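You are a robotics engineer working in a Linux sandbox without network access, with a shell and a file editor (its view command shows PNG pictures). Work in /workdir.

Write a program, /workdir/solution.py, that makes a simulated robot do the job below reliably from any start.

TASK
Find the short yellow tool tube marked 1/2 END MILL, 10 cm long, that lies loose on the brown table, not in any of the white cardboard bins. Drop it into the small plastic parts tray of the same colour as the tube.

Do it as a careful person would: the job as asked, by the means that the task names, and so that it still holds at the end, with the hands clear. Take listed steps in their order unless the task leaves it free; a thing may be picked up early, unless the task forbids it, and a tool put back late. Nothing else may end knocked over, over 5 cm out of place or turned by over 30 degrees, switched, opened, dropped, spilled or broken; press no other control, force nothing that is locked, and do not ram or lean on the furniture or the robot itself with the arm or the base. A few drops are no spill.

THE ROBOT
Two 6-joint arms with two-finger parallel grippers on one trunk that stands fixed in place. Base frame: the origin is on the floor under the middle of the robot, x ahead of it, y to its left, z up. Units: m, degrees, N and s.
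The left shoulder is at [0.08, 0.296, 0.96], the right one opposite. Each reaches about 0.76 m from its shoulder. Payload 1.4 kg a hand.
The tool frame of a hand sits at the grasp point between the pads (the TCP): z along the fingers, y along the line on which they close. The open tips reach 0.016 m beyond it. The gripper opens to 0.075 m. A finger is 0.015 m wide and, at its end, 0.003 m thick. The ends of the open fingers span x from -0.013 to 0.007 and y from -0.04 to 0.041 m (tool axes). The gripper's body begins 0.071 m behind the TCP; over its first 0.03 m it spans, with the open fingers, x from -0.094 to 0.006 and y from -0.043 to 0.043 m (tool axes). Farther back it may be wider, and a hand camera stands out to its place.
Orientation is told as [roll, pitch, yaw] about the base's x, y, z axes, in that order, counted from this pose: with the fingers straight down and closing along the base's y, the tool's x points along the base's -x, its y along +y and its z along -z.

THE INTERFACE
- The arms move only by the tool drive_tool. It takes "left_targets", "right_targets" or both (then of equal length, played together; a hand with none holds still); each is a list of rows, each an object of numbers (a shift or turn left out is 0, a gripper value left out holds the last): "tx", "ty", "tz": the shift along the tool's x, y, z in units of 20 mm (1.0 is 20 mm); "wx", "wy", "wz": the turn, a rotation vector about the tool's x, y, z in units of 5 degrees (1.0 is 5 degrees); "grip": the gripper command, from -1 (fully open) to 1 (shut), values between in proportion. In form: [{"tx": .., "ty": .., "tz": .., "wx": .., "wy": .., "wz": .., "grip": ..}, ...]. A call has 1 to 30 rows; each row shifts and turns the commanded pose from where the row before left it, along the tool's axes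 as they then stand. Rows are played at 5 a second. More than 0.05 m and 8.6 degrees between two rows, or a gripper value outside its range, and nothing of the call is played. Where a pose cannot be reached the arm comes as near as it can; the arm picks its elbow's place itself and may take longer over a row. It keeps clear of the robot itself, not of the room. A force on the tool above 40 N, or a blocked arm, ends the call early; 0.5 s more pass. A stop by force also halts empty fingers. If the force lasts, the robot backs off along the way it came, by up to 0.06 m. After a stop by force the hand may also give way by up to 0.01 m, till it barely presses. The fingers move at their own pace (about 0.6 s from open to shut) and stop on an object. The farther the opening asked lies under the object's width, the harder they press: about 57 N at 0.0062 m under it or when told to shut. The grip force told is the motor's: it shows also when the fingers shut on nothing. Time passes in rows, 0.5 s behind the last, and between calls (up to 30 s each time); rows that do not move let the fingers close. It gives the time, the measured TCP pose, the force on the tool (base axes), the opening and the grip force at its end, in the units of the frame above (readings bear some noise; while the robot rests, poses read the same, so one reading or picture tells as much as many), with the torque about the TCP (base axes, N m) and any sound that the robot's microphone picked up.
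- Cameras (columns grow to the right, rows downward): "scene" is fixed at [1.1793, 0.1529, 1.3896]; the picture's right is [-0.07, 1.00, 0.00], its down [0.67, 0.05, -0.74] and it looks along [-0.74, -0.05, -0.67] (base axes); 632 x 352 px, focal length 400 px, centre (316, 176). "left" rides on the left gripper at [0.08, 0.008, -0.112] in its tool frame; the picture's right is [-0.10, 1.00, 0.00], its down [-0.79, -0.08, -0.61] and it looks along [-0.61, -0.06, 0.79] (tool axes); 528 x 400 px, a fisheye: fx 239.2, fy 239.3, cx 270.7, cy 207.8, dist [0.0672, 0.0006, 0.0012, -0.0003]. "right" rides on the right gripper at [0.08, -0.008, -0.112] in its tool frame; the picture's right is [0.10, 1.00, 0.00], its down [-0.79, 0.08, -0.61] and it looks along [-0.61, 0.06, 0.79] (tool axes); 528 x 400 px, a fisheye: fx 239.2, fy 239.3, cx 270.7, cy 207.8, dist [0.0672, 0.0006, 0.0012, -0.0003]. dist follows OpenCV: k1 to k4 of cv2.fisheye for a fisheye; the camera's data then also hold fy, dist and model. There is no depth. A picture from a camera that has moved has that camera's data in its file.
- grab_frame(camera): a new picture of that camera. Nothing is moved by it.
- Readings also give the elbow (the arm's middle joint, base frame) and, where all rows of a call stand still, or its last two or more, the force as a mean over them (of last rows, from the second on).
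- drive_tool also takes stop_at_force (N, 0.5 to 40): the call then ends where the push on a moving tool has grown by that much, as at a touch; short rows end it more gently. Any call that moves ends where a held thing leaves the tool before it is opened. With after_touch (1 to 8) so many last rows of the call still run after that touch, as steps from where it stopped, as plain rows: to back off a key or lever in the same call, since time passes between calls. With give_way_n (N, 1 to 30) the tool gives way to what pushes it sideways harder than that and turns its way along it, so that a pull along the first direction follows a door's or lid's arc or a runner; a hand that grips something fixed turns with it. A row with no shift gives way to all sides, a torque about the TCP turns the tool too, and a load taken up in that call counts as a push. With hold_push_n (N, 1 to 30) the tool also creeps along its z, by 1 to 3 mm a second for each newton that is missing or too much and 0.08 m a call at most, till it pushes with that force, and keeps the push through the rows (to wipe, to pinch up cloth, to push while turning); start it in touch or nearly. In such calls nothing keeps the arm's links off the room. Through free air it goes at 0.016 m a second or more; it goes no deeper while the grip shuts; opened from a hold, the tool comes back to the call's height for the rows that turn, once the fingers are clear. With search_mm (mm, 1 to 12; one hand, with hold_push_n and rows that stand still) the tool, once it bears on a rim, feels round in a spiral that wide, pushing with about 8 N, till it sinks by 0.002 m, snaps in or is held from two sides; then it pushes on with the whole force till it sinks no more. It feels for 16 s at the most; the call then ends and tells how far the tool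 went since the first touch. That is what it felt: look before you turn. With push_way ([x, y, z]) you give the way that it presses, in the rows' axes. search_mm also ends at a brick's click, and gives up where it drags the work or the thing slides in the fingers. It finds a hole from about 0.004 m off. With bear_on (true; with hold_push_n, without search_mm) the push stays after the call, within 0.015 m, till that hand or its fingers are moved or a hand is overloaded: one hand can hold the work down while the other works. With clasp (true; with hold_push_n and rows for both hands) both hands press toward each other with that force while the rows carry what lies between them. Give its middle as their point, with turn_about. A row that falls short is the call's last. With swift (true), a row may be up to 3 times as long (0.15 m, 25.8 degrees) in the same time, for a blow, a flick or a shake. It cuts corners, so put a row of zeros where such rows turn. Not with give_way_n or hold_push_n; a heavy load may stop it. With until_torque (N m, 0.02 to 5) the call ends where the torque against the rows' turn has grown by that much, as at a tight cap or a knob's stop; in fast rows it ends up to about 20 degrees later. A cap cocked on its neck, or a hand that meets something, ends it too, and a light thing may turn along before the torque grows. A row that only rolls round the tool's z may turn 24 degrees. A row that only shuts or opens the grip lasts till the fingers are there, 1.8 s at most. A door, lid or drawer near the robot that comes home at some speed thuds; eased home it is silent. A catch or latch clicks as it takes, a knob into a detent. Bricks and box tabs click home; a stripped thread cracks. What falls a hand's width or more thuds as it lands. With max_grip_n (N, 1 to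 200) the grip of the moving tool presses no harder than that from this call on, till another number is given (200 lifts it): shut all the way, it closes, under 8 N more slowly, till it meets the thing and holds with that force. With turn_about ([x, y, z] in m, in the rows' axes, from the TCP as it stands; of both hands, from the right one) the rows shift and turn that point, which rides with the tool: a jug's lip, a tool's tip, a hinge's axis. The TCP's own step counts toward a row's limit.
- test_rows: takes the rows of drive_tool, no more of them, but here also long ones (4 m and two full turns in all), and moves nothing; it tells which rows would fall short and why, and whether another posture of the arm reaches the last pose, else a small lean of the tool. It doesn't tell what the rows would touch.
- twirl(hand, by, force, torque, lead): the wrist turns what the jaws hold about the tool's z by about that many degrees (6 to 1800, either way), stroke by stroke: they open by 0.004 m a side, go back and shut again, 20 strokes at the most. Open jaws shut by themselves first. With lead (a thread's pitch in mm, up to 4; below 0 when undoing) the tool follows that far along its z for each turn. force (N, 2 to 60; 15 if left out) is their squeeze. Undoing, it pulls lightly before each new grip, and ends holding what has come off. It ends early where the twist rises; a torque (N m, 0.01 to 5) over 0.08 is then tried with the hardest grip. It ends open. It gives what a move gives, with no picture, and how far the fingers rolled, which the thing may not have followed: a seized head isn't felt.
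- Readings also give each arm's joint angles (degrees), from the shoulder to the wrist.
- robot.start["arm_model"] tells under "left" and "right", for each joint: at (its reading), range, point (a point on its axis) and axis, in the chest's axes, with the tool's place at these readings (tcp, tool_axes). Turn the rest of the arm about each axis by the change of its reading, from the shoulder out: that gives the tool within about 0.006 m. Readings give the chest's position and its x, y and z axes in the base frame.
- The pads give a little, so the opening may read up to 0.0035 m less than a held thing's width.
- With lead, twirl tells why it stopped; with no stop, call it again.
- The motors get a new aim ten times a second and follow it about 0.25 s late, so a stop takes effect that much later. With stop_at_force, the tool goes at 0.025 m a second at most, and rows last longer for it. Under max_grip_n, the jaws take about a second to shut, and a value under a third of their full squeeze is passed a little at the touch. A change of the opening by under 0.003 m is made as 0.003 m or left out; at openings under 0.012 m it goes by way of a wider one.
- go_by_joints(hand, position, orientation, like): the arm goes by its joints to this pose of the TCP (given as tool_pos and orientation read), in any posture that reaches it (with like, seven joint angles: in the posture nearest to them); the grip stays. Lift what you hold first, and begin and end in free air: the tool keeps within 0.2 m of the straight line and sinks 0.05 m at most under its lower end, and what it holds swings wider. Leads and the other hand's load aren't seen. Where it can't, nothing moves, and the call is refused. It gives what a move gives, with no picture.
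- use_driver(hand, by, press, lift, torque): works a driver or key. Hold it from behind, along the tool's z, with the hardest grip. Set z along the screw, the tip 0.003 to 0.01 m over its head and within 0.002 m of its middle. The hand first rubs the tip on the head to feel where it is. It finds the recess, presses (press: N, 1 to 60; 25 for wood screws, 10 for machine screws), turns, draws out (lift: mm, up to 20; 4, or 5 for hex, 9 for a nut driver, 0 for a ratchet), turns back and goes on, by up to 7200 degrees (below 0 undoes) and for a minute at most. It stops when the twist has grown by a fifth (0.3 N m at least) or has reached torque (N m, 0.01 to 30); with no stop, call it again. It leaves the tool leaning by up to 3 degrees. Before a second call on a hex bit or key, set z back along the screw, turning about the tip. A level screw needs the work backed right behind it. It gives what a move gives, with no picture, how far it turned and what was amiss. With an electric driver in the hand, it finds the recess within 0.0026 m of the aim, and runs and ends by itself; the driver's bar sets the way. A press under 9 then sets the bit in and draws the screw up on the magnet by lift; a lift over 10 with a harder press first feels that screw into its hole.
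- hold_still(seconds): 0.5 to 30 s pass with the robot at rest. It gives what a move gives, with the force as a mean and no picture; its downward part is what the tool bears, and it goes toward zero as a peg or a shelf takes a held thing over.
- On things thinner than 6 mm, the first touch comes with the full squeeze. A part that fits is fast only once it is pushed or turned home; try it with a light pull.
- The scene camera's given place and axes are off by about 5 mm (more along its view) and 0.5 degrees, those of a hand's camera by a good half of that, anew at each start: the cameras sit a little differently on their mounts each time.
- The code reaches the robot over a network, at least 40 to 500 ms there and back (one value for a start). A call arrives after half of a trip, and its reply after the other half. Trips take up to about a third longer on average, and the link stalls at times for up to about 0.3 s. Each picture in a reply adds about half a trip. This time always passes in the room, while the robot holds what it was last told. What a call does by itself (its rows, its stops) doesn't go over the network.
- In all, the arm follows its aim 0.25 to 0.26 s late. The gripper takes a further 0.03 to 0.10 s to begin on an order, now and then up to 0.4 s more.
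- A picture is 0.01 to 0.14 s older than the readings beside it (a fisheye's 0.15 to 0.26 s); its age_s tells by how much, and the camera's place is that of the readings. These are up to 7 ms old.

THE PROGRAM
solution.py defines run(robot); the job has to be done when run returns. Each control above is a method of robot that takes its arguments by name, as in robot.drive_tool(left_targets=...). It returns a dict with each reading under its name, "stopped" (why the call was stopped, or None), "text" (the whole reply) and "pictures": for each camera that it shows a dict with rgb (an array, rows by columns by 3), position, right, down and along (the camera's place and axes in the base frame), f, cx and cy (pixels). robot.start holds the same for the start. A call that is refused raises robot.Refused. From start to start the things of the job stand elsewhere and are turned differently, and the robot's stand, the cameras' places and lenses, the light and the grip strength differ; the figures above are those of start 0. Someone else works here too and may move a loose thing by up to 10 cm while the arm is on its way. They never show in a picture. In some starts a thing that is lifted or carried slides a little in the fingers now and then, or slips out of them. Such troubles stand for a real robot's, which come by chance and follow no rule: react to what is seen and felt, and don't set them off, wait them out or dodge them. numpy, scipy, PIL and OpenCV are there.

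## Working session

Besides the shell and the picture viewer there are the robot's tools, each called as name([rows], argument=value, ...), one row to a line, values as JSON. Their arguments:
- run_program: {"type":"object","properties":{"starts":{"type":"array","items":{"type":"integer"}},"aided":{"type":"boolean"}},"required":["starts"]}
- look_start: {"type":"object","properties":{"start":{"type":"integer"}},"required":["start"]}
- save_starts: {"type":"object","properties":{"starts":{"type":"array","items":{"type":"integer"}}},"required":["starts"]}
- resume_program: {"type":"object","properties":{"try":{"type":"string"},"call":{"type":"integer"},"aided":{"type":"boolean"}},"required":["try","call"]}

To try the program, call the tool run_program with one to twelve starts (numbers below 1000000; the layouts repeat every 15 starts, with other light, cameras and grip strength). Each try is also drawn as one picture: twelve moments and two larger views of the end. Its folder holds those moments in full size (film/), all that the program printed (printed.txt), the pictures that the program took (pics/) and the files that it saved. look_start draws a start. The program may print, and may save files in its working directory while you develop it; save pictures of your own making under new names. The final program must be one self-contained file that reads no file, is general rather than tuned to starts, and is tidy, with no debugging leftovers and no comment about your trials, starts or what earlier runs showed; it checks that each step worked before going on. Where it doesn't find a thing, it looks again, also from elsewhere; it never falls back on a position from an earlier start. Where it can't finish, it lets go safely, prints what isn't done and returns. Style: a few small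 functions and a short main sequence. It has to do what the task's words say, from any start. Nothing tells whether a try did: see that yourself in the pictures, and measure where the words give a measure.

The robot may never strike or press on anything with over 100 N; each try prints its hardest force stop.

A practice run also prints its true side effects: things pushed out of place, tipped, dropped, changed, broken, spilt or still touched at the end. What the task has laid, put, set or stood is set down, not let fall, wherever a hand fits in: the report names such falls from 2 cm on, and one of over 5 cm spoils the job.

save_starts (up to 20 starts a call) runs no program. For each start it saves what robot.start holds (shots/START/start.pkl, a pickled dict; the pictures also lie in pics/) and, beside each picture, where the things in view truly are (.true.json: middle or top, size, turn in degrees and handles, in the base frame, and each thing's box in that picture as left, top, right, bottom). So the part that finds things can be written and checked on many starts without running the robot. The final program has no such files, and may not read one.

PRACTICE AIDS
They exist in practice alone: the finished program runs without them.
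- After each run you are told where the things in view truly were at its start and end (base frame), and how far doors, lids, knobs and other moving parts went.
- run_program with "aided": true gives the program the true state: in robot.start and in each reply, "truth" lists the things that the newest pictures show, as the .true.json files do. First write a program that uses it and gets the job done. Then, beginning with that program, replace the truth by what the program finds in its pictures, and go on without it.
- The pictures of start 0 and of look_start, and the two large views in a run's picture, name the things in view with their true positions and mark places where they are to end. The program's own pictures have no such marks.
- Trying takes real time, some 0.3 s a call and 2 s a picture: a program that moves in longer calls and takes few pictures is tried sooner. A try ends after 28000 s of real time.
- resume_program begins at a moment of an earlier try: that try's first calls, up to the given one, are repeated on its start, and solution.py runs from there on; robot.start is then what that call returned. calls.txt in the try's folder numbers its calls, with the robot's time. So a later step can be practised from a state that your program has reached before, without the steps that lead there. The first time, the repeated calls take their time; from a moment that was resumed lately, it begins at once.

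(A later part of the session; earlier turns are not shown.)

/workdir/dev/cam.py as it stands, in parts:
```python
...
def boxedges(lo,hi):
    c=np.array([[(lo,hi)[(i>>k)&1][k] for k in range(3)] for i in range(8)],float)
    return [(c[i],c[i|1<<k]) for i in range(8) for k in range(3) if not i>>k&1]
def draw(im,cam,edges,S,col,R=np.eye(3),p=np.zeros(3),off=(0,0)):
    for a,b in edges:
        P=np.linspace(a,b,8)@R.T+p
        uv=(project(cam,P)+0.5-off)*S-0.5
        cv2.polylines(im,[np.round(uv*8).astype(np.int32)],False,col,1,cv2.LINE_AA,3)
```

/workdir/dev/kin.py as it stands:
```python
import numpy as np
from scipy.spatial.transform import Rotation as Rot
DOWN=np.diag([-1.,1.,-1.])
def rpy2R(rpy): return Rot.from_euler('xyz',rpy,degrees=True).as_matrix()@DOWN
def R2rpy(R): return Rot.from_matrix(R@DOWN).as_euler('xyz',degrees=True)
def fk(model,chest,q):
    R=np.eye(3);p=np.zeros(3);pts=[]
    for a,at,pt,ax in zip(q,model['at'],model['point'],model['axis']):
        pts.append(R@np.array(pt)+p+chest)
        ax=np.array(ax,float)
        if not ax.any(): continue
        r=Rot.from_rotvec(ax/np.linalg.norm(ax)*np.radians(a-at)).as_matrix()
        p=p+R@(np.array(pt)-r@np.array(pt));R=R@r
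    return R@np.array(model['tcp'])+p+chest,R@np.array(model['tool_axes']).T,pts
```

View /tmp/m0.png

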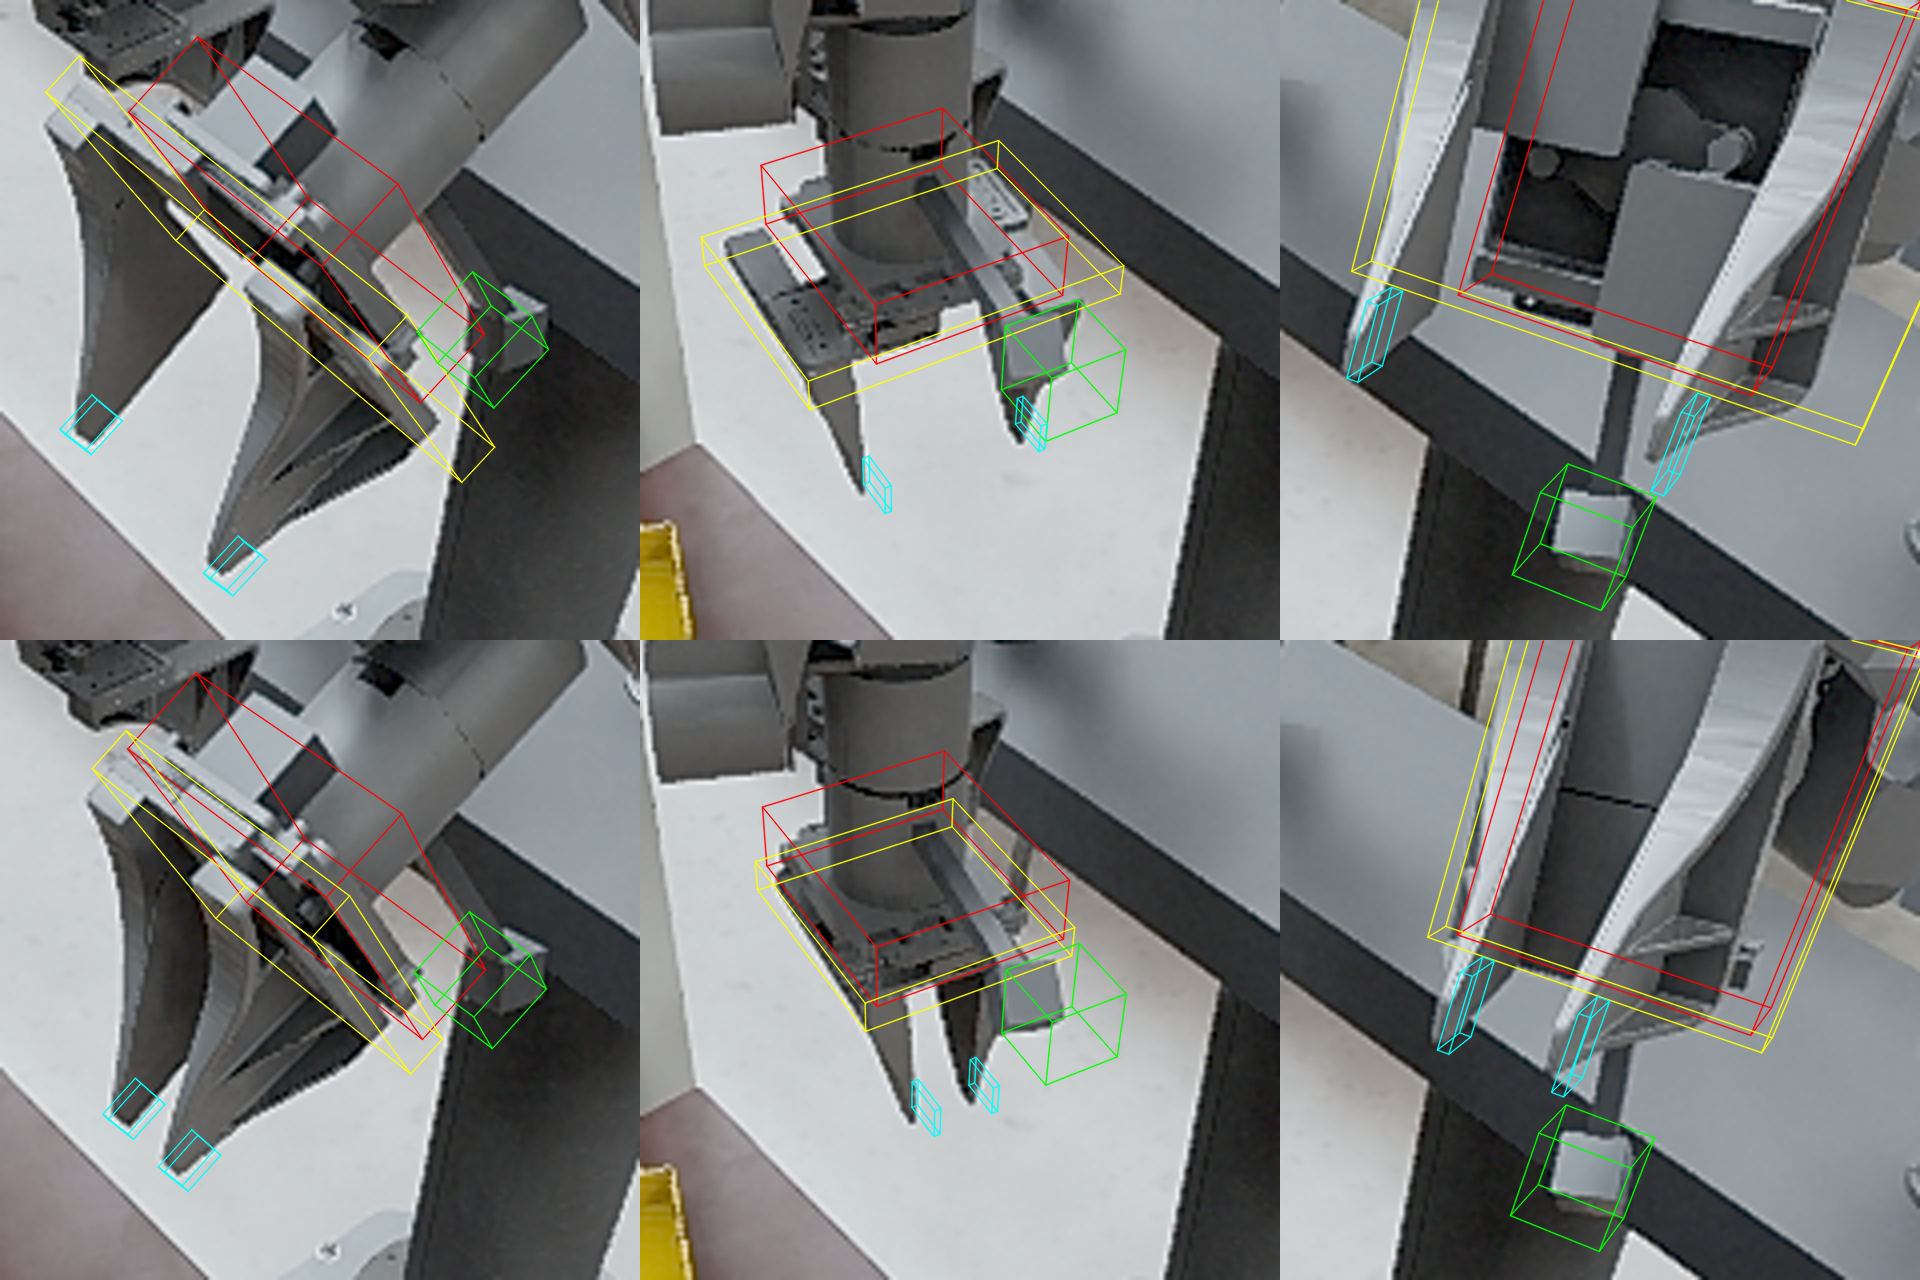

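```bash
cd /workdir; cat > /tmp/ov2.py <<'E'
import sys;sys.path.insert(0,'dev')
from kin import *;from cam import *
import pickle,json
out=[]
for i,o in [(5,(172,110)),(12,(172,110)),(2,(172,110)),(10,(172,110))]:
    s=pickle.load(open(f'shots/{i}/start.pkl','rb'));cam=s['pictures']['scene']
    bx,by={5:(.591,.354),12:(.591,.353),2:(.591,.353),10:(.541,.404)}[i]
    S=2;im=cv2.resize(cam['rgb'][o[1]:,o[0]:],None,fx=S,fy=S,interpolation=cv2.INTER_CUBIC)
    x0,x1,y0=bx-.1825,bx+.1825,by-.1215
    P=[(x0,y0,.74),(x0,y0,.80),(x0+.08,y0,.84),(x1,y0,.84),(x1,y0,.74)]
    draw(im,cam,[(np.array(P[k]),np.array(P[(k+1)%5])) for k in range(5)],S,(255,0,0),off=o)
    P=[(x0,y0,.74),(x0,y0-.385,.74),(x0+.7,y0-.385,.74)]
    draw(im,cam,[(np.array(P[k]),np.array(P[(k+1)])) for k in range(2)],S,(0,255,0),off=o)
    for t in json.load(open(f'shots/{i}/pics/000_scene.true.json'))['things']:
        if t['name'] in('tool tube','parts tray'):
            h=np.array(t['size'])/2
            draw(im,cam,boxedges(-h,h),S,(0,255,255),Rot.from_euler('z',t['yaw'],degrees=True).as_matrix(),np.array(t['centre']),o)
    out.append(im)
cv2.imwrite('/tmp/m0.png',np.vstack([np.hstack(out[:2]),np.hstack(out[2:])])[...,::-1])
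E
python3 /tmp/ov2.py
```

```text
(no output)
```

View /tmp/m0.png

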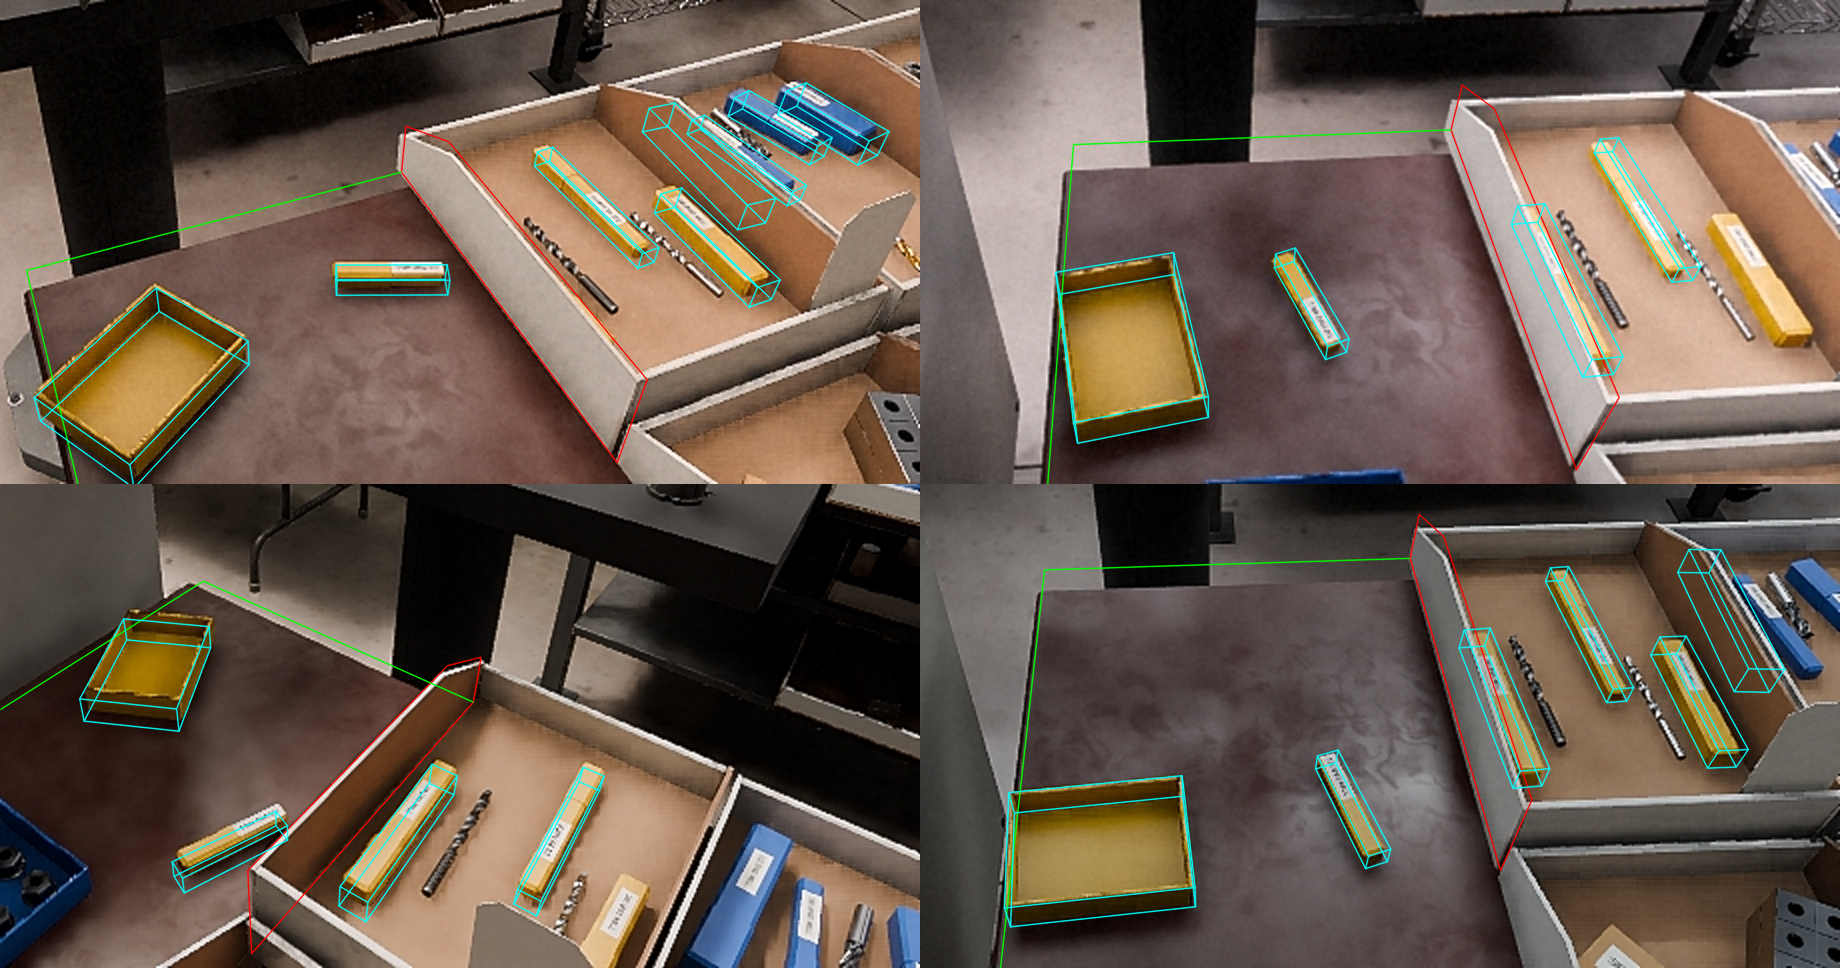

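save_starts(starts=[20,21,22,23,24,25,26,27,28,29,30,31,32,33,34,35,36,37,38,39])

```text
shots/20: start.pkl, pics/000_scene.true.json, pics/000_right.true.json, pics/000_left.true.json
shots/21: start.pkl, pics/000_scene.true.json, pics/000_right.true.json, pics/000_left.true.json
shots/22: start.pkl, pics/000_scene.true.json, pics/000_right.true.json, pics/000_left.true.json
shots/23: start.pkl, pics/000_scene.true.json, pics/000_right.true.json, pics/000_left.true.json
shots/24: start.pkl, pics/000_scene.true.json, pics/000_right.true.json, pics/000_left.true.json
shots/25: start.pkl, pics/000_scene.true.json, pics/000_right.true.json, pics/000_left.true.json
shots/26: start.pkl, pics/000_scene.true.json, pics/000_right.true.json, pics/000_left.true.json
shots/27: start.pkl, pics/000_scene.true.json, pics/000_right.true.json, pics/000_left.true.json
shots/28: start.pkl, pics/000_scene.true.json, pics/000_right.true.json, pics/000_left.true.json
shots/29: start.pkl, pics/000_scene.true.json, pics/000_right.true.json, pics/000_left.true.json
shots/30: start.pkl, pics/000_scene.true.json, pics/000_right.true.json, pics/000_left.true.json
shots/31: start.pkl, pics/000_scene.true.json, pics/000_right.true.json, pics/000_left.true.json
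shots/32: start.pkl, pics/000_scene.true.json, pics/000_right.true.json, pics/000_left.true.json
shots/33: start.pkl, pics/000_scene.true.json, pics/000_right.true.json, pics/000_left.true.json
shots/34: start.pkl, pics/000_scene.true.json, pics/000_right.true.json, pics/000_left.true.json
shots/35: start.pkl, pics/000_scene.true.json, pics/000_right.true.json, pics/000_left.true.json
shots/36: start.pkl, pics/000_scene.true.json, pics/000_right.true.json, pics/000_left.true.json
shots/37: start.pkl, pics/000_scene.true.json, pics/000_right.true.json, pics/000_left.true.json
shots/38: start.pkl, pics/000_scene.true.json, pics/000_right.true.json, pics/000_left.true.json
shots/39: start.pkl, pics/000_scene.true.json, pics/000_right.true.json, pics/000_left.true.json
```

save_starts(starts=[40,41,42,43,44,45,46,47,48,49,50,51,52,53,54,55,56,57,58,59])

```text
shots/40: start.pkl, pics/000_scene.true.json, pics/000_right.true.json, pics/000_left.true.json
shots/41: start.pkl, pics/000_scene.true.json, pics/000_right.true.json, pics/000_left.true.json
shots/42: start.pkl, pics/000_scene.true.json, pics/000_right.true.json, pics/000_left.true.json
shots/43: start.pkl, pics/000_scene.true.json, pics/000_right.true.json, pics/000_left.true.json
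shots/44: start.pkl, pics/000_scene.true.json, pics/000_right.true.json, pics/000_left.true.json
shots/45: start.pkl, pics/000_scene.true.json, pics/000_right.true.json, pics/000_left.true.json
shots/46: start.pkl, pics/000_scene.true.json, pics/000_right.true.json, pics/000_left.true.json
shots/47: start.pkl, pics/000_scene.true.json, pics/000_right.true.json, pics/000_left.true.json
shots/48: start.pkl, pics/000_scene.true.json, pics/000_right.true.json, pics/000_left.true.json
shots/49: start.pkl, pics/000_scene.true.json, pics/000_right.true.json, pics/000_left.true.json
shots/50: start.pkl, pics/000_scene.true.json, pics/000_right.true.json, pics/000_left.true.json
shots/51: start.pkl, pics/000_scene.true.json, pics/000_right.true.json, pics/000_left.true.json
shots/52: start.pkl, pics/000_scene.true.json, pics/000_right.true.json, pics/000_left.true.json
shots/53: start.pkl, pics/000_scene.true.json, pics/000_right.true.json, pics/000_left.true.json
shots/54: start.pkl, pics/000_scene.true.json, pics/000_right.true.json, pics/000_left.true.json
shots/55: start.pkl, pics/000_scene.true.json, pics/000_right.true.json, pics/000_left.true.json
shots/56: start.pkl, pics/000_scene.true.json, pics/000_right.true.json, pics/000_left.true.json
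shots/57: start.pkl, pics/000_scene.true.json, pics/000_right.true.json, pics/000_left.true.json
shots/58: start.pkl, pics/000_scene.true.json, pics/000_right.true.json, pics/000_left.true.json
shots/59: start.pkl, pics/000_scene.true.json, pics/000_right.true.json, pics/000_left.true.json
```

```bash
cd /workdir; cat > dev/plan.py <<'E'
from collections import namedtuple

import numpy as np
from scipy.spatial.transform import Rotation

TABLE_Z = 0.74
TUBE = np.array([0.100, 0.019, 0.019])
TRAY = np.array([0.140, 0.100, 0.030])
TRAY_WALL = 0.003
BIN_HEIGHT = 0.093
CABINET_GAP = 0.085
UP = np.array([0.0, 0.0, 1.0])
DOWN = np.diag([-1.0, 1.0, -1.0])

ARM_BASE = np.array([0.06, 0.30, 0.96])
SHOULDER, UPPER_ARM, FOREARM, FOREARM_BEND, WRIST = 0.02, 0.264, 0.2522, np.radians(13.76), 0.074
WRIST_TO_TCP = np.array([0.044, 0.0, 0.1663])
PINCH = np.array([-0.003, 0.0, 0.009])
GRASP_OPENING, RELEASE_OPENING = 0.044, 0.036
HOVER = 0.06

Pose = namedtuple("Pose", "p R")
Room = namedtuple("Room", "left right trays")


def turn(axes, *angles):
    """Rotation matrices for turns (radians) about the named, co-moving axes."""
    total = np.eye(3)
    for axis, angle in zip(axes, angles):
        i, j = {"x": (1, 2), "y": (2, 0), "z": (0, 1)}[axis]
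        step = np.tile(np.eye(3), np.shape(angle) + (1, 1))
        step[..., i, i] = step[..., j, j] = np.cos(angle)
        step[..., j, i], step[..., i, j] = np.sin(angle), -np.sin(angle)
        total = total @ step
    return total


def apply(R, v):
    return (R @ np.asarray(v)[..., None])[..., 0]


def compose(a, b):
    return Pose(a.p + apply(a.R, b.p), a.R @ b.R)


def invert(a):
    back = np.swapaxes(a.R, -1, -2)
    return Pose(-apply(back, a.p), back)


def place(pose, points):
    return pose.p[..., None, :] + points @ np.swapaxes(pose.R, -1, -2)


def corners(size):
    return np.array([[x, y, z] for x in (-.5, .5) for y in (-.5, .5) for z in (-.5, .5)]) * size


def lying(x, y, yaw, size):
    return Pose(np.array([x, y, TABLE_Z + size[2] / 2]), turn("z", yaw))


def arm_state(tool):
    """Heading, wrist pivot (out, up from the shoulder) and the three wrist angles that give a tool pose."""
    w = tool.p - apply(tool.R, WRIST_TO_TCP) - ARM_BASE
    heading = np.arctan2(w[..., 1], w[..., 0])
    m = turn("z", -heading) @ tool.R @ DOWN
    pitch = np.arctan2(m[..., 0, 2], m[..., 2, 2])
    side = -np.arcsin(np.clip(m[..., 1, 2], -1, 1))
    roll = np.arctan2(m[..., 1, 0], m[..., 1, 1])
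    out = np.hypot(w[..., 0], w[..., 1]) - SHOULDER + WRIST * np.sin(pitch)
    return np.stack([heading, out, w[..., 2] + WRIST * np.cos(pitch), pitch, side, roll], -1)


def arm_pose(state):
    heading, out, up, pitch, side, roll = np.moveaxis(state, -1, 0)
    R = turn("zyxz", heading, pitch, side, roll) @ DOWN
    out = out + SHOULDER - WRIST * np.sin(pitch)
    w = np.stack([out * np.cos(heading), out * np.sin(heading), up - WRIST * np.cos(pitch)], -1)
    return Pose(ARM_BASE + w + apply(R, WRIST_TO_TCP), R)


def reach_margins(tool):
    """What a pose leaves of the arm's length (m) and of the wrist joints' travel (degrees)."""
    _, out, up, pitch, side, roll = np.moveaxis(arm_state(tool), -1, 0)
    span = np.hypot(out, up)
    sag = np.arccos(np.clip((span ** 2 + FOREARM ** 2 - UPPER_ARM ** 2) / (2 * span * FOREARM), -1, 1))
    bend = np.pi / 2 + pitch + np.arctan2(up, out) - sag - FOREARM_BEND
    travel = np.minimum(88 - np.degrees(np.maximum(abs(bend), abs(side))), 118 - np.degrees(abs(roll)))
    return UPPER_ARM + FOREARM - span, travel


def hand_balls(opening):
    """Balls (x, y, z, radius) in the tool frame that cover the hand; the first two are the fingertips."""
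    w = opening / 2
    half = [(-0.003, w + 0.0015, 0.013, 0.003), (-0.004, w + 0.004, -0.006, 0.006), (-0.002, w + 0.008, -0.028, 0.008),
            (-0.028, w + 0.008, -0.035, 0.008)]
    half += [(x, w + 0.021, -0.066, 0.009) for x in (-0.002, -0.03, -0.058, -0.086)]
    half += [(x, 0.033, -0.085, 0.012) for x in (-0.004, -0.044, -0.084)]
    balls = [(x, s * y, z, r) for x, y, z, r in half for s in (1, -1)]
    balls += [(0.084, 0.008, -0.117, 0.017), (0.05, 0.005, -0.12, 0.008), (0.015, 0.002, -0.122, 0.008)]
    return np.array(balls + [(-0.044, 0, z, 0.033) for z in (-0.12, -0.16, -0.2, -0.24)])


def box_distance(gaps):
    """Signed distance to a box from the gaps along its axes (last dimension)."""
    return np.linalg.norm(np.maximum(gaps, 0), axis=-1) + np.minimum(gaps.max(-1), 0)


def distance(points, room):
    """How far points are from the bins, the cabinet and the trays' walls."""
    y, z = points[..., 1], points[..., 2] - TABLE_Z
    d = np.minimum(box_distance(np.stack([room.left - y, z - BIN_HEIGHT], -1)), y - room.right + CABINET_GAP)
    for tray in room.trays:
        outside = box_distance(abs((points - tray.p) @ tray.R[:, :2]) - (TRAY[:2] - TRAY_WALL) / 2)
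        d = np.minimum(d, box_distance(np.stack([abs(outside) - TRAY_WALL / 2, z - TRAY[2]], -1)))
    return d


def clearance(tool, opening, room):
    """The hand's least gap to its surroundings; the fingers may come down to the table."""
    balls = hand_balls(opening)
    points = place(tool, balls[:, :3])
    above = points[..., 2] - TABLE_Z + np.where(balls[:, 2] > -0.03, 0.02, 0)
    return (np.minimum(distance(points, room), above) - balls[:, 3]).min(-1)


def shortfall(value, wanted, unit):
    return (np.maximum(wanted - value, 0) / unit) ** 2


def pose_cost(tool, opening, room):
    length, travel = reach_margins(tool)
    gap = clearance(tool, opening, room)
    return (shortfall(length, 0.02, 0.015) + shortfall(length, 0.005, 0.001) + shortfall(travel, 8, 3)
            + shortfall(gap, 0.025, 0.012) + shortfall(gap, 0.012, 0.003))


def backed_off(tool, by=HOVER):
    way = UP - 0.5 * tool.R[..., 2]
    return Pose(tool.p + by * way / way[..., 2:], tool.R)


GRASP_RANGE = np.array([0.034, np.radians(45), np.radians(30), np.radians(25)])
DROP_RANGE = np.array([0.02, 0.025, 0.035, np.radians(45), np.radians(40), np.radians(70)])


def grasp_option(v, flip, tube, room):
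    """Tool pose, the tube's pose in the hand and the cost of grasps v = (offset, pitch, lean, skew)."""
    offset, pitch, lean, skew = np.moveaxis(v, -1, 0)
    R = turn("zxy", skew, lean, pitch) @ DOWN
    rise = 0.009 * abs(np.sin(lean))
    pinch = np.stack([offset, 0 * offset, rise], -1)
    tool = compose(Pose(tube.p, tube.R @ turn("z", flip)), Pose(pinch - apply(R, PINCH), R))
    R = turn("y", pitch) @ DOWN
    held = invert(Pose(pinch - apply(R, PINCH), R))
    cost = ((offset / 0.022) ** 2 + ((pitch + 0.15) / 0.5) ** 2 + (lean / 0.2) ** 2 + (skew / 0.14) ** 2
            + pose_cost(tool, GRASP_OPENING, room) + 0.3 * pose_cost(backed_off(tool), GRASP_OPENING, room))
    return tool, held, cost


def drop_option(v, flip, held, tray, room):
    """Tool pose and cost of letting go at v = (x, y, height, yaw, pitch, roll) of the tube in the tray."""
    x, y, height, yaw, pitch, roll = np.moveaxis(v, -1, 0)
    fall = height + DROP_RANGE[2] + 0.006
    z = fall + TRAY_WALL + (TUBE[2] + TUBE[0] * abs(np.sin(pitch)) - TRAY[2]) / 2
    inside = Pose(np.stack([x, y, z], -1), turn("zyx", yaw + flip, pitch, roll))
    tool = compose(compose(tray, inside), invert(held))
    flat = place(Pose(inside.p, turn("z", yaw)), corners(TUBE))[..., :2]
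    spare = (TRAY[:2] / 2 - TRAY_WALL - abs(flat)).min((-1, -2))
    cost = ((fall / 0.022) ** 2 + (pitch / 0.35) ** 2 + (roll / 0.5) ** 2 + (y / 0.015) ** 2 + (yaw / 0.6) ** 2
            + shortfall(spare, 0.017, 0.005) + pose_cost(tool, RELEASE_OPENING, room))
    return tool, cost


def search(cost, span, flips):
    """The cheapest (cost, values, flip) with values within +-span, by repeated random sampling."""
    rng, found = np.random.default_rng(0), []
    for flip in flips:
        v = rng.uniform(-span, span, (1500, len(span)))
        for _ in range(16):
            costs = cost(v, flip)
            best = v[np.argsort(costs)[:50]]
            v = np.clip(rng.multivariate_normal(best.mean(0), 1.5 * np.cov(best.T), 400), -span, span)
            v[0] = best[0]
        found.append((costs.min(), best[0], flip))
    return min(found, key=lambda option: option[0])


def plan_grasp(tube, tray, room):
    def cost(v, flip):
        _, held, grasp = grasp_option(v[:, :4], flip[0], tube, room)
        return grasp + drop_option(v[:, 4:], flip[1], held, tray, room)[1]
    return search(cost, np.r_[GRASP_RANGE, DROP_RANGE], [(a, b) for a in (0, np.pi) for b in (0, np.pi)])
E
cat > dev/layouts.py <<'E'
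import json,numpy as np
LAY={}
BIN={0:(.591,.404),1:(.591,.353),2:(.591,.353),3:(.591,.353),4:(.541,.403),5:(.591,.354),6:(.591,.353),7:(.591,.353),8:(.591,.403),9:(.591,.353),10:(.541,.404),11:(.641,.354),12:(.591,.353),13:(.541,.353),14:(.641,.353)}
for i in range(15):
    T=[t for k in range(i,60,15) for c in('scene','left','right') for t in json.load(open(f'/workdir/shots/{k}/pics/000_{c}.true.json'))['things'] if 'size' in t]
    b=[t['centre'] for t in T if t['name']=='lot bin' and t['centre'][1]<.45 and t['centre'][0]<.7]
    if b: BIN[i]=tuple(b[0][:2])
    tube=[t for t in T if t['name']=='tool tube' and t['centre'][1]<.22][0]
    tray=[t for t in T if t['name']=='parts tray'][0]
    bx,by=BIN[i]
    LAY[i]=dict(tube=(*tube['centre'][:2],np.radians(tube['yaw'])),tray=(*tray['centre'][:2],np.radians(tray['yaw'])),left=by-.1215,right=by-.1215-.388,front=bx-.1825+.037,
      blue=[t['centre'][:2] for t in T if t['name']=='parts tray' and t['centre']!=tray['centre']][:1],known=bool(b))
if __name__=='__main__':
    for i,l in LAY.items(): print(i,BIN[i],l['known'],l['blue'])
E
python3 dev/layouts.py
cat > /tmp/pl.py <<'E'
import sys,time;sys.path.insert(0,'dev')
from plan import *
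from layouts import LAY
np.set_printoptions(precision=1,suppress=True,linewidth=200)
import pickle,kin
s=pickle.load(open('shots/0/start.pkl','rb'))
q=[20,40,0,50,30,110,-40]
p,R,_=kin.fk(s['arm_model']['left'],np.array([0,0,.96]),q)
print(arm_state(Pose(p,R))*57.3,reach_margins(Pose(p,R)),(arm_pose(arm_state(Pose(p,R))).p-p)*1000)
q=[20,40,0,50,80,110,-40]
p,R,_=kin.fk(s['arm_model']['left'],np.array([0,0,.96]),q);print(reach_margins(Pose(p,R)))
for i,l in LAY.items():
    tube=lying(*l['tube'],TUBE);tray=lying(*l['tray'],TRAY)
    room=Room(l['left'],l['right'],[tray]+[lying(*b,np.pi/2,TRAY) for b in l['blue']])
    t=time.time();c,v,f=plan_grasp(tube,tray,room);t=time.time()-t
    g,held,cg=grasp_option(v[:4],f[0],tube,room);d,cd=drop_option(v[4:],f[1],held,tray,room)
    m=lambda T,o:np.array([reach_margins(T)[0]*1000,reach_margins(T)[1],clearance(T,o,room)*1000,arm_state(T)[5]*57.3])
    print(i,f'{t:.1f}s {cg:.1f} {cd:.1f}','G',v[:4]*[1000,57.3,57.3,57.3],m(g,GRASP_OPENING),'D',(v[4:]+[0,0,.041,0,0,0])*[1000,1000,1000,57.3,57.3,57.3],m(d,RELEASE_OPENING))
E
python3 /tmp/pl.py
```

```text
0 (0.591, 0.404) True []
1 (0.591, 0.353) True []
2 (0.591, 0.353) True []
3 (0.591, 0.353) True []
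4 (0.541, 0.403) True []
5 (0.591, 0.354) True []
6 (0.591, 0.353) True []
7 (0.591, 0.353) True []
8 (0.641, 0.404) True []
9 (0.591, 0.353) True []
10 (0.541, 0.404) True []
11 (0.641, 0.354) True []
12 (0.591, 0.353) True []
13 (0.541, 0.353) True []
14 (0.641, 0.353) True []
[-20.   23.8  15.  -60.   20.  -40. ] (np.float64(0.025509817004127633), np.float64(57.96916673081504)) [-0.  0.  0.]
(np.float64(0.025504650913499405), np.float64(7.966878810329149))
0 0.5s 1.3 3.5 G [-10.5 -37.8   0.4   1. ] [200.3  74.6  23.2  -3.2] D [  0.4   1.1  17.8 -16.  -19.6  26.9] [  8.9  85.6  19.8 -29.9]
1 0.5s 2.3 1.2 G [  6.2 -26.4  11.6   1.8] [18.4 49.8 14.4  0.3] D [ 0.   1.6 11.6 15.2 -9.7 16.2] [ 18.7  51.9  20.3 -66.1]
2 0.5s 3.9 1.2 G [ -0.2 -45.    8.3   7.6] [14.  71.2 15.7 -4.7] D [ 0.2  1.8 18.1 -7.5 -8.1 -9.9] [17.7 46.5 21.5 52.5]
3 0.5s 1.0 3.4 G [  6.  -25.9   4.7   4.1] [ 91.8  69.1  20.2 -18.9] D [ -0.8   2.2   8.6  -0.  -30.4 -21.8] [12.8 80.4 22.5 26.1]
4 0.5s 0.0 0.3 G [  0.4 -10.2  -0.1   0. ] [132.1  55.3  22.5  48.7] D [ 0.  -0.6  6.2  0.6 -3.4  1.7] [ 21.2  33.7  19.8 -40.6]
5 0.5s 0.5 0.6 G [ -2.6 -28.5  -0.6  -0.1] [26.7 26.2 22.8 91.6] D [ -0.    2.2   6.5   1.  -11.3   5.2] [ 18.5  63.8  21.2 -18.9]
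6 0.5s 0.2 0.9 G [  2.1 -17.    2.5   1.4] [ 23.6  41.2  21.9 -25.9] D [ -0.1  -2.1   6.2  -1.8 -15.3  -9.7] [17.1 55.4 21.6 24.5]
7 0.5s 0.1 0.4 G [ 1.  -1.2  0.1 -0.2] [47.2 19.  22.5 99. ] D [ 0.   2.8  6.  -2.8  5.1 -8.6] [ 19.6   8.6  20.4 109.4]
8 0.5s 0.4 4.6 G [  5.  -15.3   3.5   1.7] [ 71.6  51.4  20.7 -42. ] D [ -0.2  -1.9   9.6  -4.7 -32.9  33.4] [ 12.6  82.   21.8 -36. ]
9 0.5s 0.4 0.6 G [ -4.2 -21.2   0.4  -2.3] [ 57.4   8.2  22.7 109.8] D [ 0.   2.6  8.6  0.6 -9.6  7.8] [ 20.2  53.2  21.3 -33. ]
10 0.5s 0.9 3.1 G [ -2.3 -35.4  -1.   -0.9] [18.8 57.4 23.  25.7] D [  0.2   2.6  19.1  21.2 -21.8  20.9] [ 16.   70.4  20.3 -32.7]
11 0.5s 0.4 0.4 G [ -0.7 -23.1   2.4  -0.5] [94.2 61.9 22.2 28.1] D [-0.   0.4  6.  -0.  -9.2  0.8] [19.2 55.3 20.8 -7.3]
12 0.5s 1.1 2.3 G [ -2.7 -37.6  -1.3  -0.6] [19.4 54.7 23.  39.8] D [ -0.    1.9  16.6 -15.  -19.3 -14.4] [15.3 74.2 19.9 24.6]
13 0.5s 0.1 0.4 G [ -0.4 -14.9  -0.    0.1] [ 96.3  15.2  22.6 102.8] D [ 0.2  1.3  6.   0.5 -6.3  3. ] [ 18.8  41.5  20.3 -30. ]
14 0.5s 0.7 1.8 G [  0.6 -30.3  -2.3  -0.6] [24.3 28.1 22.5 89.6] D [  0.    0.7  11.2 -15.8 -19.5 -13.7] [16.4 69.6 20.8 31.9]
```

```bash
cd /workdir; cat dev/plan.py > solution.py; cat >> solution.py <<'E'

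def show(tag,r):
    print(f"{tag:12s}",r['clock'],r['left_tool_pos'],r['left_orientation'],r['left_force'],r['left_grip_width'],r['stopped'])
def rd(r): return Pose(np.array(r['left_tool_pos']),Rotation.from_euler('xyz',r['left_orientation'],degrees=True).as_matrix()@DOWN)
def run(robot):
    r=robot.drive_tool(right_targets=[{'tx':1.0,'ty':-0.8,'tz':-0.6}]*5); print(r['text'])
    r=robot.go_by_joints(hand='left',position=[0.58,0.08,0.85],orientation=[0,-30,-20]); show('go',r)
    R=Rotation.from_euler('xyz',[0,-30,-20],degrees=True).as_matrix()@DOWN
    def mv(d,n,**k):
        t=R.T@np.array(d)/n/0.02
        r=robot.drive_tool(left_targets=[dict(tx=t[0],ty=t[1],tz=t[2])]*n,**k); show(str(d),r)
        if r['stopped']: print([l for l in r['text'].split('\n') if not l.startswith(('left_','right_','chest'))])
        return r
    for i in range(4):
        mv([0,0,-.03],2);mv([0,0,.03],2)
    for i in range(3):
        mv([0,-.03,0],2);mv([0,.03,0],2)
    r=mv([.08,-.03,0],4);print(r['text'])
    mv([-.08,.03,0],4)
    mv([0,0,-.06],4)
    mv([0,0,-.05],10,stop_at_force=8)
    mv([0,0,0],2)
    mv([0,0,0.003],1)
    mv([0,0,0.04],3)
    for i in range(6): mv([0,0,-.01],2)
    mv([0,0,0.06],3)
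    mv([0,0,-.07],10,stop_at_force=5)
    mv([0,0,0.06],3)
    mv([0,0,-.07],10,stop_at_force=12)
    mv([0,0,0.06],3)
E
```

```text
(no output)
```

run_program(starts=[9], aided=true)

```text
start 9: the program ran to its end; ended at 40 s after 34 calls; force stops 0; side effects: none; picture: runs/005_start9/film.png
truly, at the start (base frame, m): tool tube middle [0.494, 0.155, 0.749], turned -91.0 degrees; parts tray middle [0.596, 0.006, 0.755], turned -63.0 degrees; tool tube middle [0.533, 0.377, 0.753], turned -177.0 degrees; drill bit middle [0.596, 0.312, 0.748], turned -176.0 degrees; tool tube middle [0.62, 0.27, 0.756], turned 3.0 degrees; lot bin middle [0.591, 0.353, 0.838], turned -90.0 degrees; drill bit middle [0.62, 0.413, 0.747], turned -176.0 degrees; tool tube middle [0.527, 0.515, 0.759], turned -4.0 degrees; tool tube middle [0.623, 0.446, 0.756], turned 0.0 degrees
truly, at the end (base frame, m): tool tube middle [0.494, 0.155, 0.749], turned -91.0 degrees; parts tray middle [0.605, -0.002, 0.755], turned -63.0 degrees; tool tube middle [0.62, 0.27, 0.756], turned 3.0 degrees; drill bit middle [0.596, 0.312, 0.748], turned -176.0 degrees; lot bin middle [0.591, 0.353, 0.838], turned -90.0 degrees; tool tube middle [0.533, 0.377, 0.753], turned -177.0 degrees; parts tray middle [0.819, 0.03, 0.755], turned -90.0 degrees; flange nut middle [0.839, 0.07, 0.751], turned -30.0 degrees; flange nut middle [0.839, -0.01, 0.751], turned 10.0 degrees; drill bit middle [0.62, 0.413, 0.747], turned -176.0 degrees; tool tube middle [0.623, 0.446, 0.756], turned 0.0 degrees; tool tube middle [0.527, 0.515, 0.759], turned -4.0 degrees
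.0001, 0.0001, 0.96]
chest axes: [[1.0, 0.0, -0.0001], [0.0, 1.0, 0.0], [0.0001, 0.0, 1.0]]
[-0.08, 0.03, 0] 19.0 [0.5336, 0.1001, 0.8379] [0.0, -28.4, -20.0] [6.0, -2.4, -1.9] 0.0752 None
[0, 0, -0.06] 20.3 [0.5393, 0.0968, 0.7968] [-0.2, -30.5, -19.9] [0.9, 0.1, 1.5] 0.0752 None
[0, 0, -0.05] 23.3 [0.5402, 0.096, 0.753] [-0.4, -30.9, -19.7] [-0.3, 0.1, -0.7] 0.0752 stopped in row 10 (left hand): the force on the tool changed by as much as was asked; the commanded pose now lies on the row's line, as far along as the tool got
['clock: 23.3', "left joints allow a turn about the tool's z of: [120.0, -110.0]", "stopped in row 10 (left hand): the force on the tool changed by as much as was asked; the commanded pose now lies on the row's line, as far along as the tool got"]
[0, 0, 0]    24.3 [0.5402, 0.096, 0.7529] [-0.4, -30.9, -19.7] [0.0, -0.8, 0.1] 0.0752 None
[0, 0, 0.003] 25.1 [0.5403, 0.0961, 0.7532] [-0.4, -30.9, -19.7] [2.2, -0.5, -1.4] 0.0752 None
[0, 0, 0.04] 26.2 [0.5368, 0.0979, 0.7859] [-0.3, -29.9, -19.7] [-2.5, 1.6, -1.7] 0.0752 None
[0, 0, -0.01] 27.2 [0.5396, 0.0966, 0.787] [-0.4, -30.7, -19.7] [-3.9, 1.7, 0.9] 0.0752 None
[0, 0, -0.01] 28.2 [0.5436, 0.0951, 0.7845] [-0.5, -31.7, -19.6] [-0.5, 0.4, 2.6] 0.0752 None
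[0, 0, -0.01] 29.2 [0.5427, 0.0953, 0.7731] [-0.4, -31.4, -19.6] [-1.0, -0.8, 0.4] 0.0752 None
[0, 0, -0.01] 30.2 [0.5435, 0.0945, 0.7638] [-0.4, -31.5, -19.6] [-1.6, 1.2, 2.2] 0.0752 None
[0, 0, -0.01] 31.1 [0.5443, 0.0943, 0.7529] [-0.5, -31.5, -19.6] [-0.1, -1.3, 1.5] 0.0752 None
[0, 0, -0.01] 32.1 [0.5442, 0.0946, 0.7521] [-0.3, -31.7, -19.7] [-2.3, 1.9, 7.5] 0.0748 None
[0, 0, 0.06] 33.3 [0.5344, 0.0988, 0.7858] [-0.2, -29.8, -19.8] [0.2, -0.8, -1.4] 0.0752 None
[0, 0, -0.07] 34.4 [0.5358, 0.0988, 0.7866] [-0.2, -30.0, -19.7] [0.5, -0.2, -0.3] 0.0752 stopped in row 2 (left hand): the force on the tool changed by as much as was asked; the commanded pose now lies on the row's line, as far along as the tool got
['clock: 34.4', "left joints allow a turn about the tool's z of: [120.0, -110.0]", "stopped in row 2 (left hand): the force on the tool changed by as much as was asked; the commanded pose now lies on the row's line, as far along as the tool got"]
[0, 0, 0.06] 35.6 [0.5339, 0.0996, 0.8388] [-0.1, -29.1, -19.8] [-1.1, 0.3, -2.1] 0.0752 None
[0, 0, -0.07] 39.0 [0.5392, 0.0974, 0.7837] [-0.2, -30.6, -19.7] [-1.8, 0.8, 2.3] 0.0752 None
[0, 0, 0.06] 40.1 [0.5323, 0.0994, 0.8262] [-0.1, -29.1, -19.8] [5.7, -1.7, -2.4] 0.0752 None
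```

```bash
cd /workdir; cat $(ls -d runs/*|tail -1)/printed.txt | grep -v "^chest" | cut -c1-600
```

```text
clock: 1.6
left_tool_pos: [0.3306, 0.2155, 0.9611]
left_orientation: [0.5, 0.2, 0.0]
left_force: [-0.3, 0.3, 0.6]
left_wrist_torque: [0.0, -0.01, 0.02]
left_grip_width: 0.0752
left_gripper_force: 0.1
left_joint angles: [15.2, 12.1, 0.0, 95.4, 72.8, 90.4, 15.2]
left_elbow: [0.1327, 0.2799, 1.2179]
right_tool_pos: [0.2222, -0.1696, 1.0233]
right_orientation: [0.4, -0.1, -0.2]
right_force: [2.4, 3.1, 1.9]
right_wrist_torque: [-0.01, 0.0, -0.06]
right_grip_width: 0.0752
right_gripper_force: 0.0
right_joint angles: [32.1, -5.7, 0.0, 100.1, 85.3, 89.7, 32.3]
right_elbow: [0.0549, -0.3029, 1.2229]
right joints allow a turn about the tool's z of: [80.0, -160.0]
go           2.8 [0.577, 0.0818, 0.8519] [-0.4, -29.6, -19.5] [-10.2, 5.1, -0.8] 0.0752 None
[0, 0, -0.03] 3.8 [0.5822, 0.0791, 0.8302] [-0.5, -30.8, -19.5] [5.5, -2.6, 1.4] 0.0752 None
[0, 0, 0.03] 4.8 [0.577, 0.0819, 0.8386] [-0.3, -28.7, -19.6] [-2.4, 1.9, -2.4] 0.0752 None
[0, 0, -0.03] 5.8 [0.5838, 0.0789, 0.8314] [-0.5, -31.1, -19.5] [-2.0, 0.7, 1.5] 0.0752 None
[0, 0, 0.03] 6.7 [0.5781, 0.082, 0.8401] [-0.3, -28.8, -19.6] [-5.9, 2.6, -2.5] 0.0752 None
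[0, 0, -0.03] 7.7 [0.5848, 0.0796, 0.8311] [-0.4, -31.0, -19.5] [-1.6, 1.0, 1.8] 0.0752 None
[0, 0, 0.03] 8.7 [0.5782, 0.081, 0.84] [-0.2, -28.8, -19.7] [1.2, -0.9, -1.9] 0.0752 None
[0, 0, -0.03] 9.7 [0.5826, 0.0797, 0.8285] [-0.4, -30.7, -19.6] [-0.5, 0.4, 2.1] 0.0752 None
[0, 0, 0.03] 10.6 [0.5749, 0.0824, 0.8349] [-0.2, -28.4, -19.8] [6.8, -2.1, -2.9] 0.0752 None
[0, -0.03, 0] 11.6 [0.5823, 0.0509, 0.8578] [-0.5, -30.9, -20.0] [-8.0, 4.4, -0.9] 0.0752 None
[0, 0.03, 0] 12.6 [0.5768, 0.0801, 0.8401] [0.1, -28.7, -19.8] [7.9, -4.4, -1.0] 0.0752 None
[0, -0.03, 0] 13.6 [0.5821, 0.0503, 0.8566] [-0.4, -30.7, -20.0] [-9.7, 5.2, -0.1] 0.0752 None
[0, 0.03, 0] 14.6 [0.579, 0.0803, 0.8391] [0.1, -28.6, -19.8] [12.6, -5.2, -1.1] 0.0752 None
[0, -0.03, 0] 15.6 [0.5826, 0.0491, 0.858] [-0.4, -30.9, -20.0] [-7.8, 4.4, -0.4] 0.0752 None
[0, 0.03, 0] 16.6 [0.5775, 0.0792, 0.8396] [0.1, -28.7, -19.8] [8.7, -4.5, -0.4] 0.0752 None
[0.08, -0.03, 0] 17.6 [0.6222, 0.0642, 0.8656] [-0.2, -32.3, -19.5] [-1.5, 0.2, 2.1] 0.0752 None
clock: 17.6
left_tool_pos: [0.6222, 0.0642, 0.8656]
left_orientation: [-0.2, -32.3, -19.5]
left_force: [-1.5, 0.2, 2.1]
left_wrist_torque: [-0.08, -0.05, 0.05]
left_grip_width: 0.0752
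left_gripper_force: 0.0
left_joint angles: [23.0, 73.3, 0.0, 17.6, 56.9, 91.7, 2.9]
left_elbow: [0.3111, 0.193, 1.0362]
left hand out of reach, approached as far as the arm can: row 2 (row 2: the arm is stretched; short by 0.004 m and 0.0 degrees)
right_tool_pos: [0.2221, -0.1696, 1.0233]
right_orientation: [0.4, -0.1, -0.2]
right_force: [1.9, 2.1, 2.0]
right_wrist_torque: [0.04, -0.03, -0.05]
right_grip_width: 0.0752
right_gripper_force: 0.2
right_joint angles: [32.1, -5.7, 0.0, 100.1, 85.3, 89.7, 32.3]
right_elbow: [0.0549, -0.3029, 1.2229]
left joints allow a turn about the tool's z of: [120.0, -110.0]
[-0.08, 0.03, 0] 19.0 [0.5336, 0.1001, 0.8379] [0.0, -28.4, -20.0] [6.0, -2.4, -1.9] 0.0752 None
[0, 0, -0.06] 20.3 [0.5393, 0.0968, 0.7968] [-0.2, -30.5, -19.9] [0.9, 0.1, 1.5] 0.0752 None
[0, 0, -0.05] 23.3 [0.5402, 0.096, 0.753] [-0.4, -30.9, -19.7] [-0.3, 0.1, -0.7] 0.0752 stopped in row 10 (left hand): the force on the tool changed by as much as was asked; the commanded pose now lies on the row's line, as far along as the tool got
['clock: 23.3', "left joints allow a turn about the tool's z of: [120.0, -110.0]", "stopped in row 10 (left hand): the force on the tool changed by as much as was asked; the commanded pose now lies on the row's line, as far along as the tool got"]
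[0, 0, 0]    24.3 [0.5402, 0.096, 0.7529] [-0.4, -30.9, -19.7] [0.0, -0.8, 0.1] 0.0752 None
[0, 0, 0.003] 25.1 [0.5403, 0.0961, 0.7532] [-0.4, -30.9, -19.7] [2.2, -0.5, -1.4] 0.0752 None
[0, 0, 0.04] 26.2 [0.5368, 0.0979, 0.7859] [-0.3, -29.9, -19.7] [-2.5, 1.6, -1.7] 0.0752 None
[0, 0, -0.01] 27.2 [0.5396, 0.0966, 0.787] [-0.4, -30.7, -19.7] [-3.9, 1.7, 0.9] 0.0752 None
[0, 0, -0.01] 28.2 [0.5436, 0.0951, 0.7845] [-0.5, -31.7, -19.6] [-0.5, 0.4, 2.6] 0.0752 None
[0, 0, -0.01] 29.2 [0.5427, 0.0953, 0.7731] [-0.4, -31.4, -19.6] [-1.0, -0.8, 0.4] 0.0752 None
[0, 0, -0.01] 30.2 [0.5435, 0.0945, 0.7638] [-0.4, -31.5, -19.6] [-1.6, 1.2, 2.2] 0.0752 None
[0, 0, -0.01] 31.1 [0.5443, 0.0943, 0.7529] [-0.5, -31.5, -19.6] [-0.1, -1.3, 1.5] 0.0752 None
[0, 0, -0.01] 32.1 [0.5442, 0.0946, 0.7521] [-0.3, -31.7, -19.7] [-2.3, 1.9, 7.5] 0.0748 None
[0, 0, 0.06] 33.3 [0.5344, 0.0988, 0.7858] [-0.2, -29.8, -19.8] [0.2, -0.8, -1.4] 0.0752 None
[0, 0, -0.07] 34.4 [0.5358, 0.0988, 0.7866] [-0.2, -30.0, -19.7] [0.5, -0.2, -0.3] 0.0752 stopped in row 2 (left hand): the force on the tool changed by as much as was asked; the commanded pose now lies on the row's line, as far along as the tool got
['clock: 34.4', "left joints allow a turn about the tool's z of: [120.0, -110.0]", "stopped in row 2 (left hand): the force on the tool changed by as much as was asked; the commanded pose now lies on the row's line, as far along as the tool got"]
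[0, 0, 0.06] 35.6 [0.5339, 0.0996, 0.8388] [-0.1, -29.1, -19.8] [-1.1, 0.3, -2.1] 0.0752 None
[0, 0, -0.07] 39.0 [0.5392, 0.0974, 0.7837] [-0.2, -30.6, -19.7] [-1.8, 0.8, 2.3] 0.0752 None
[0, 0, 0.06] 40.1 [0.5323, 0.0994, 0.8262] [-0.1, -29.1, -19.8] [5.7, -1.7, -2.4] 0.0752 None
```

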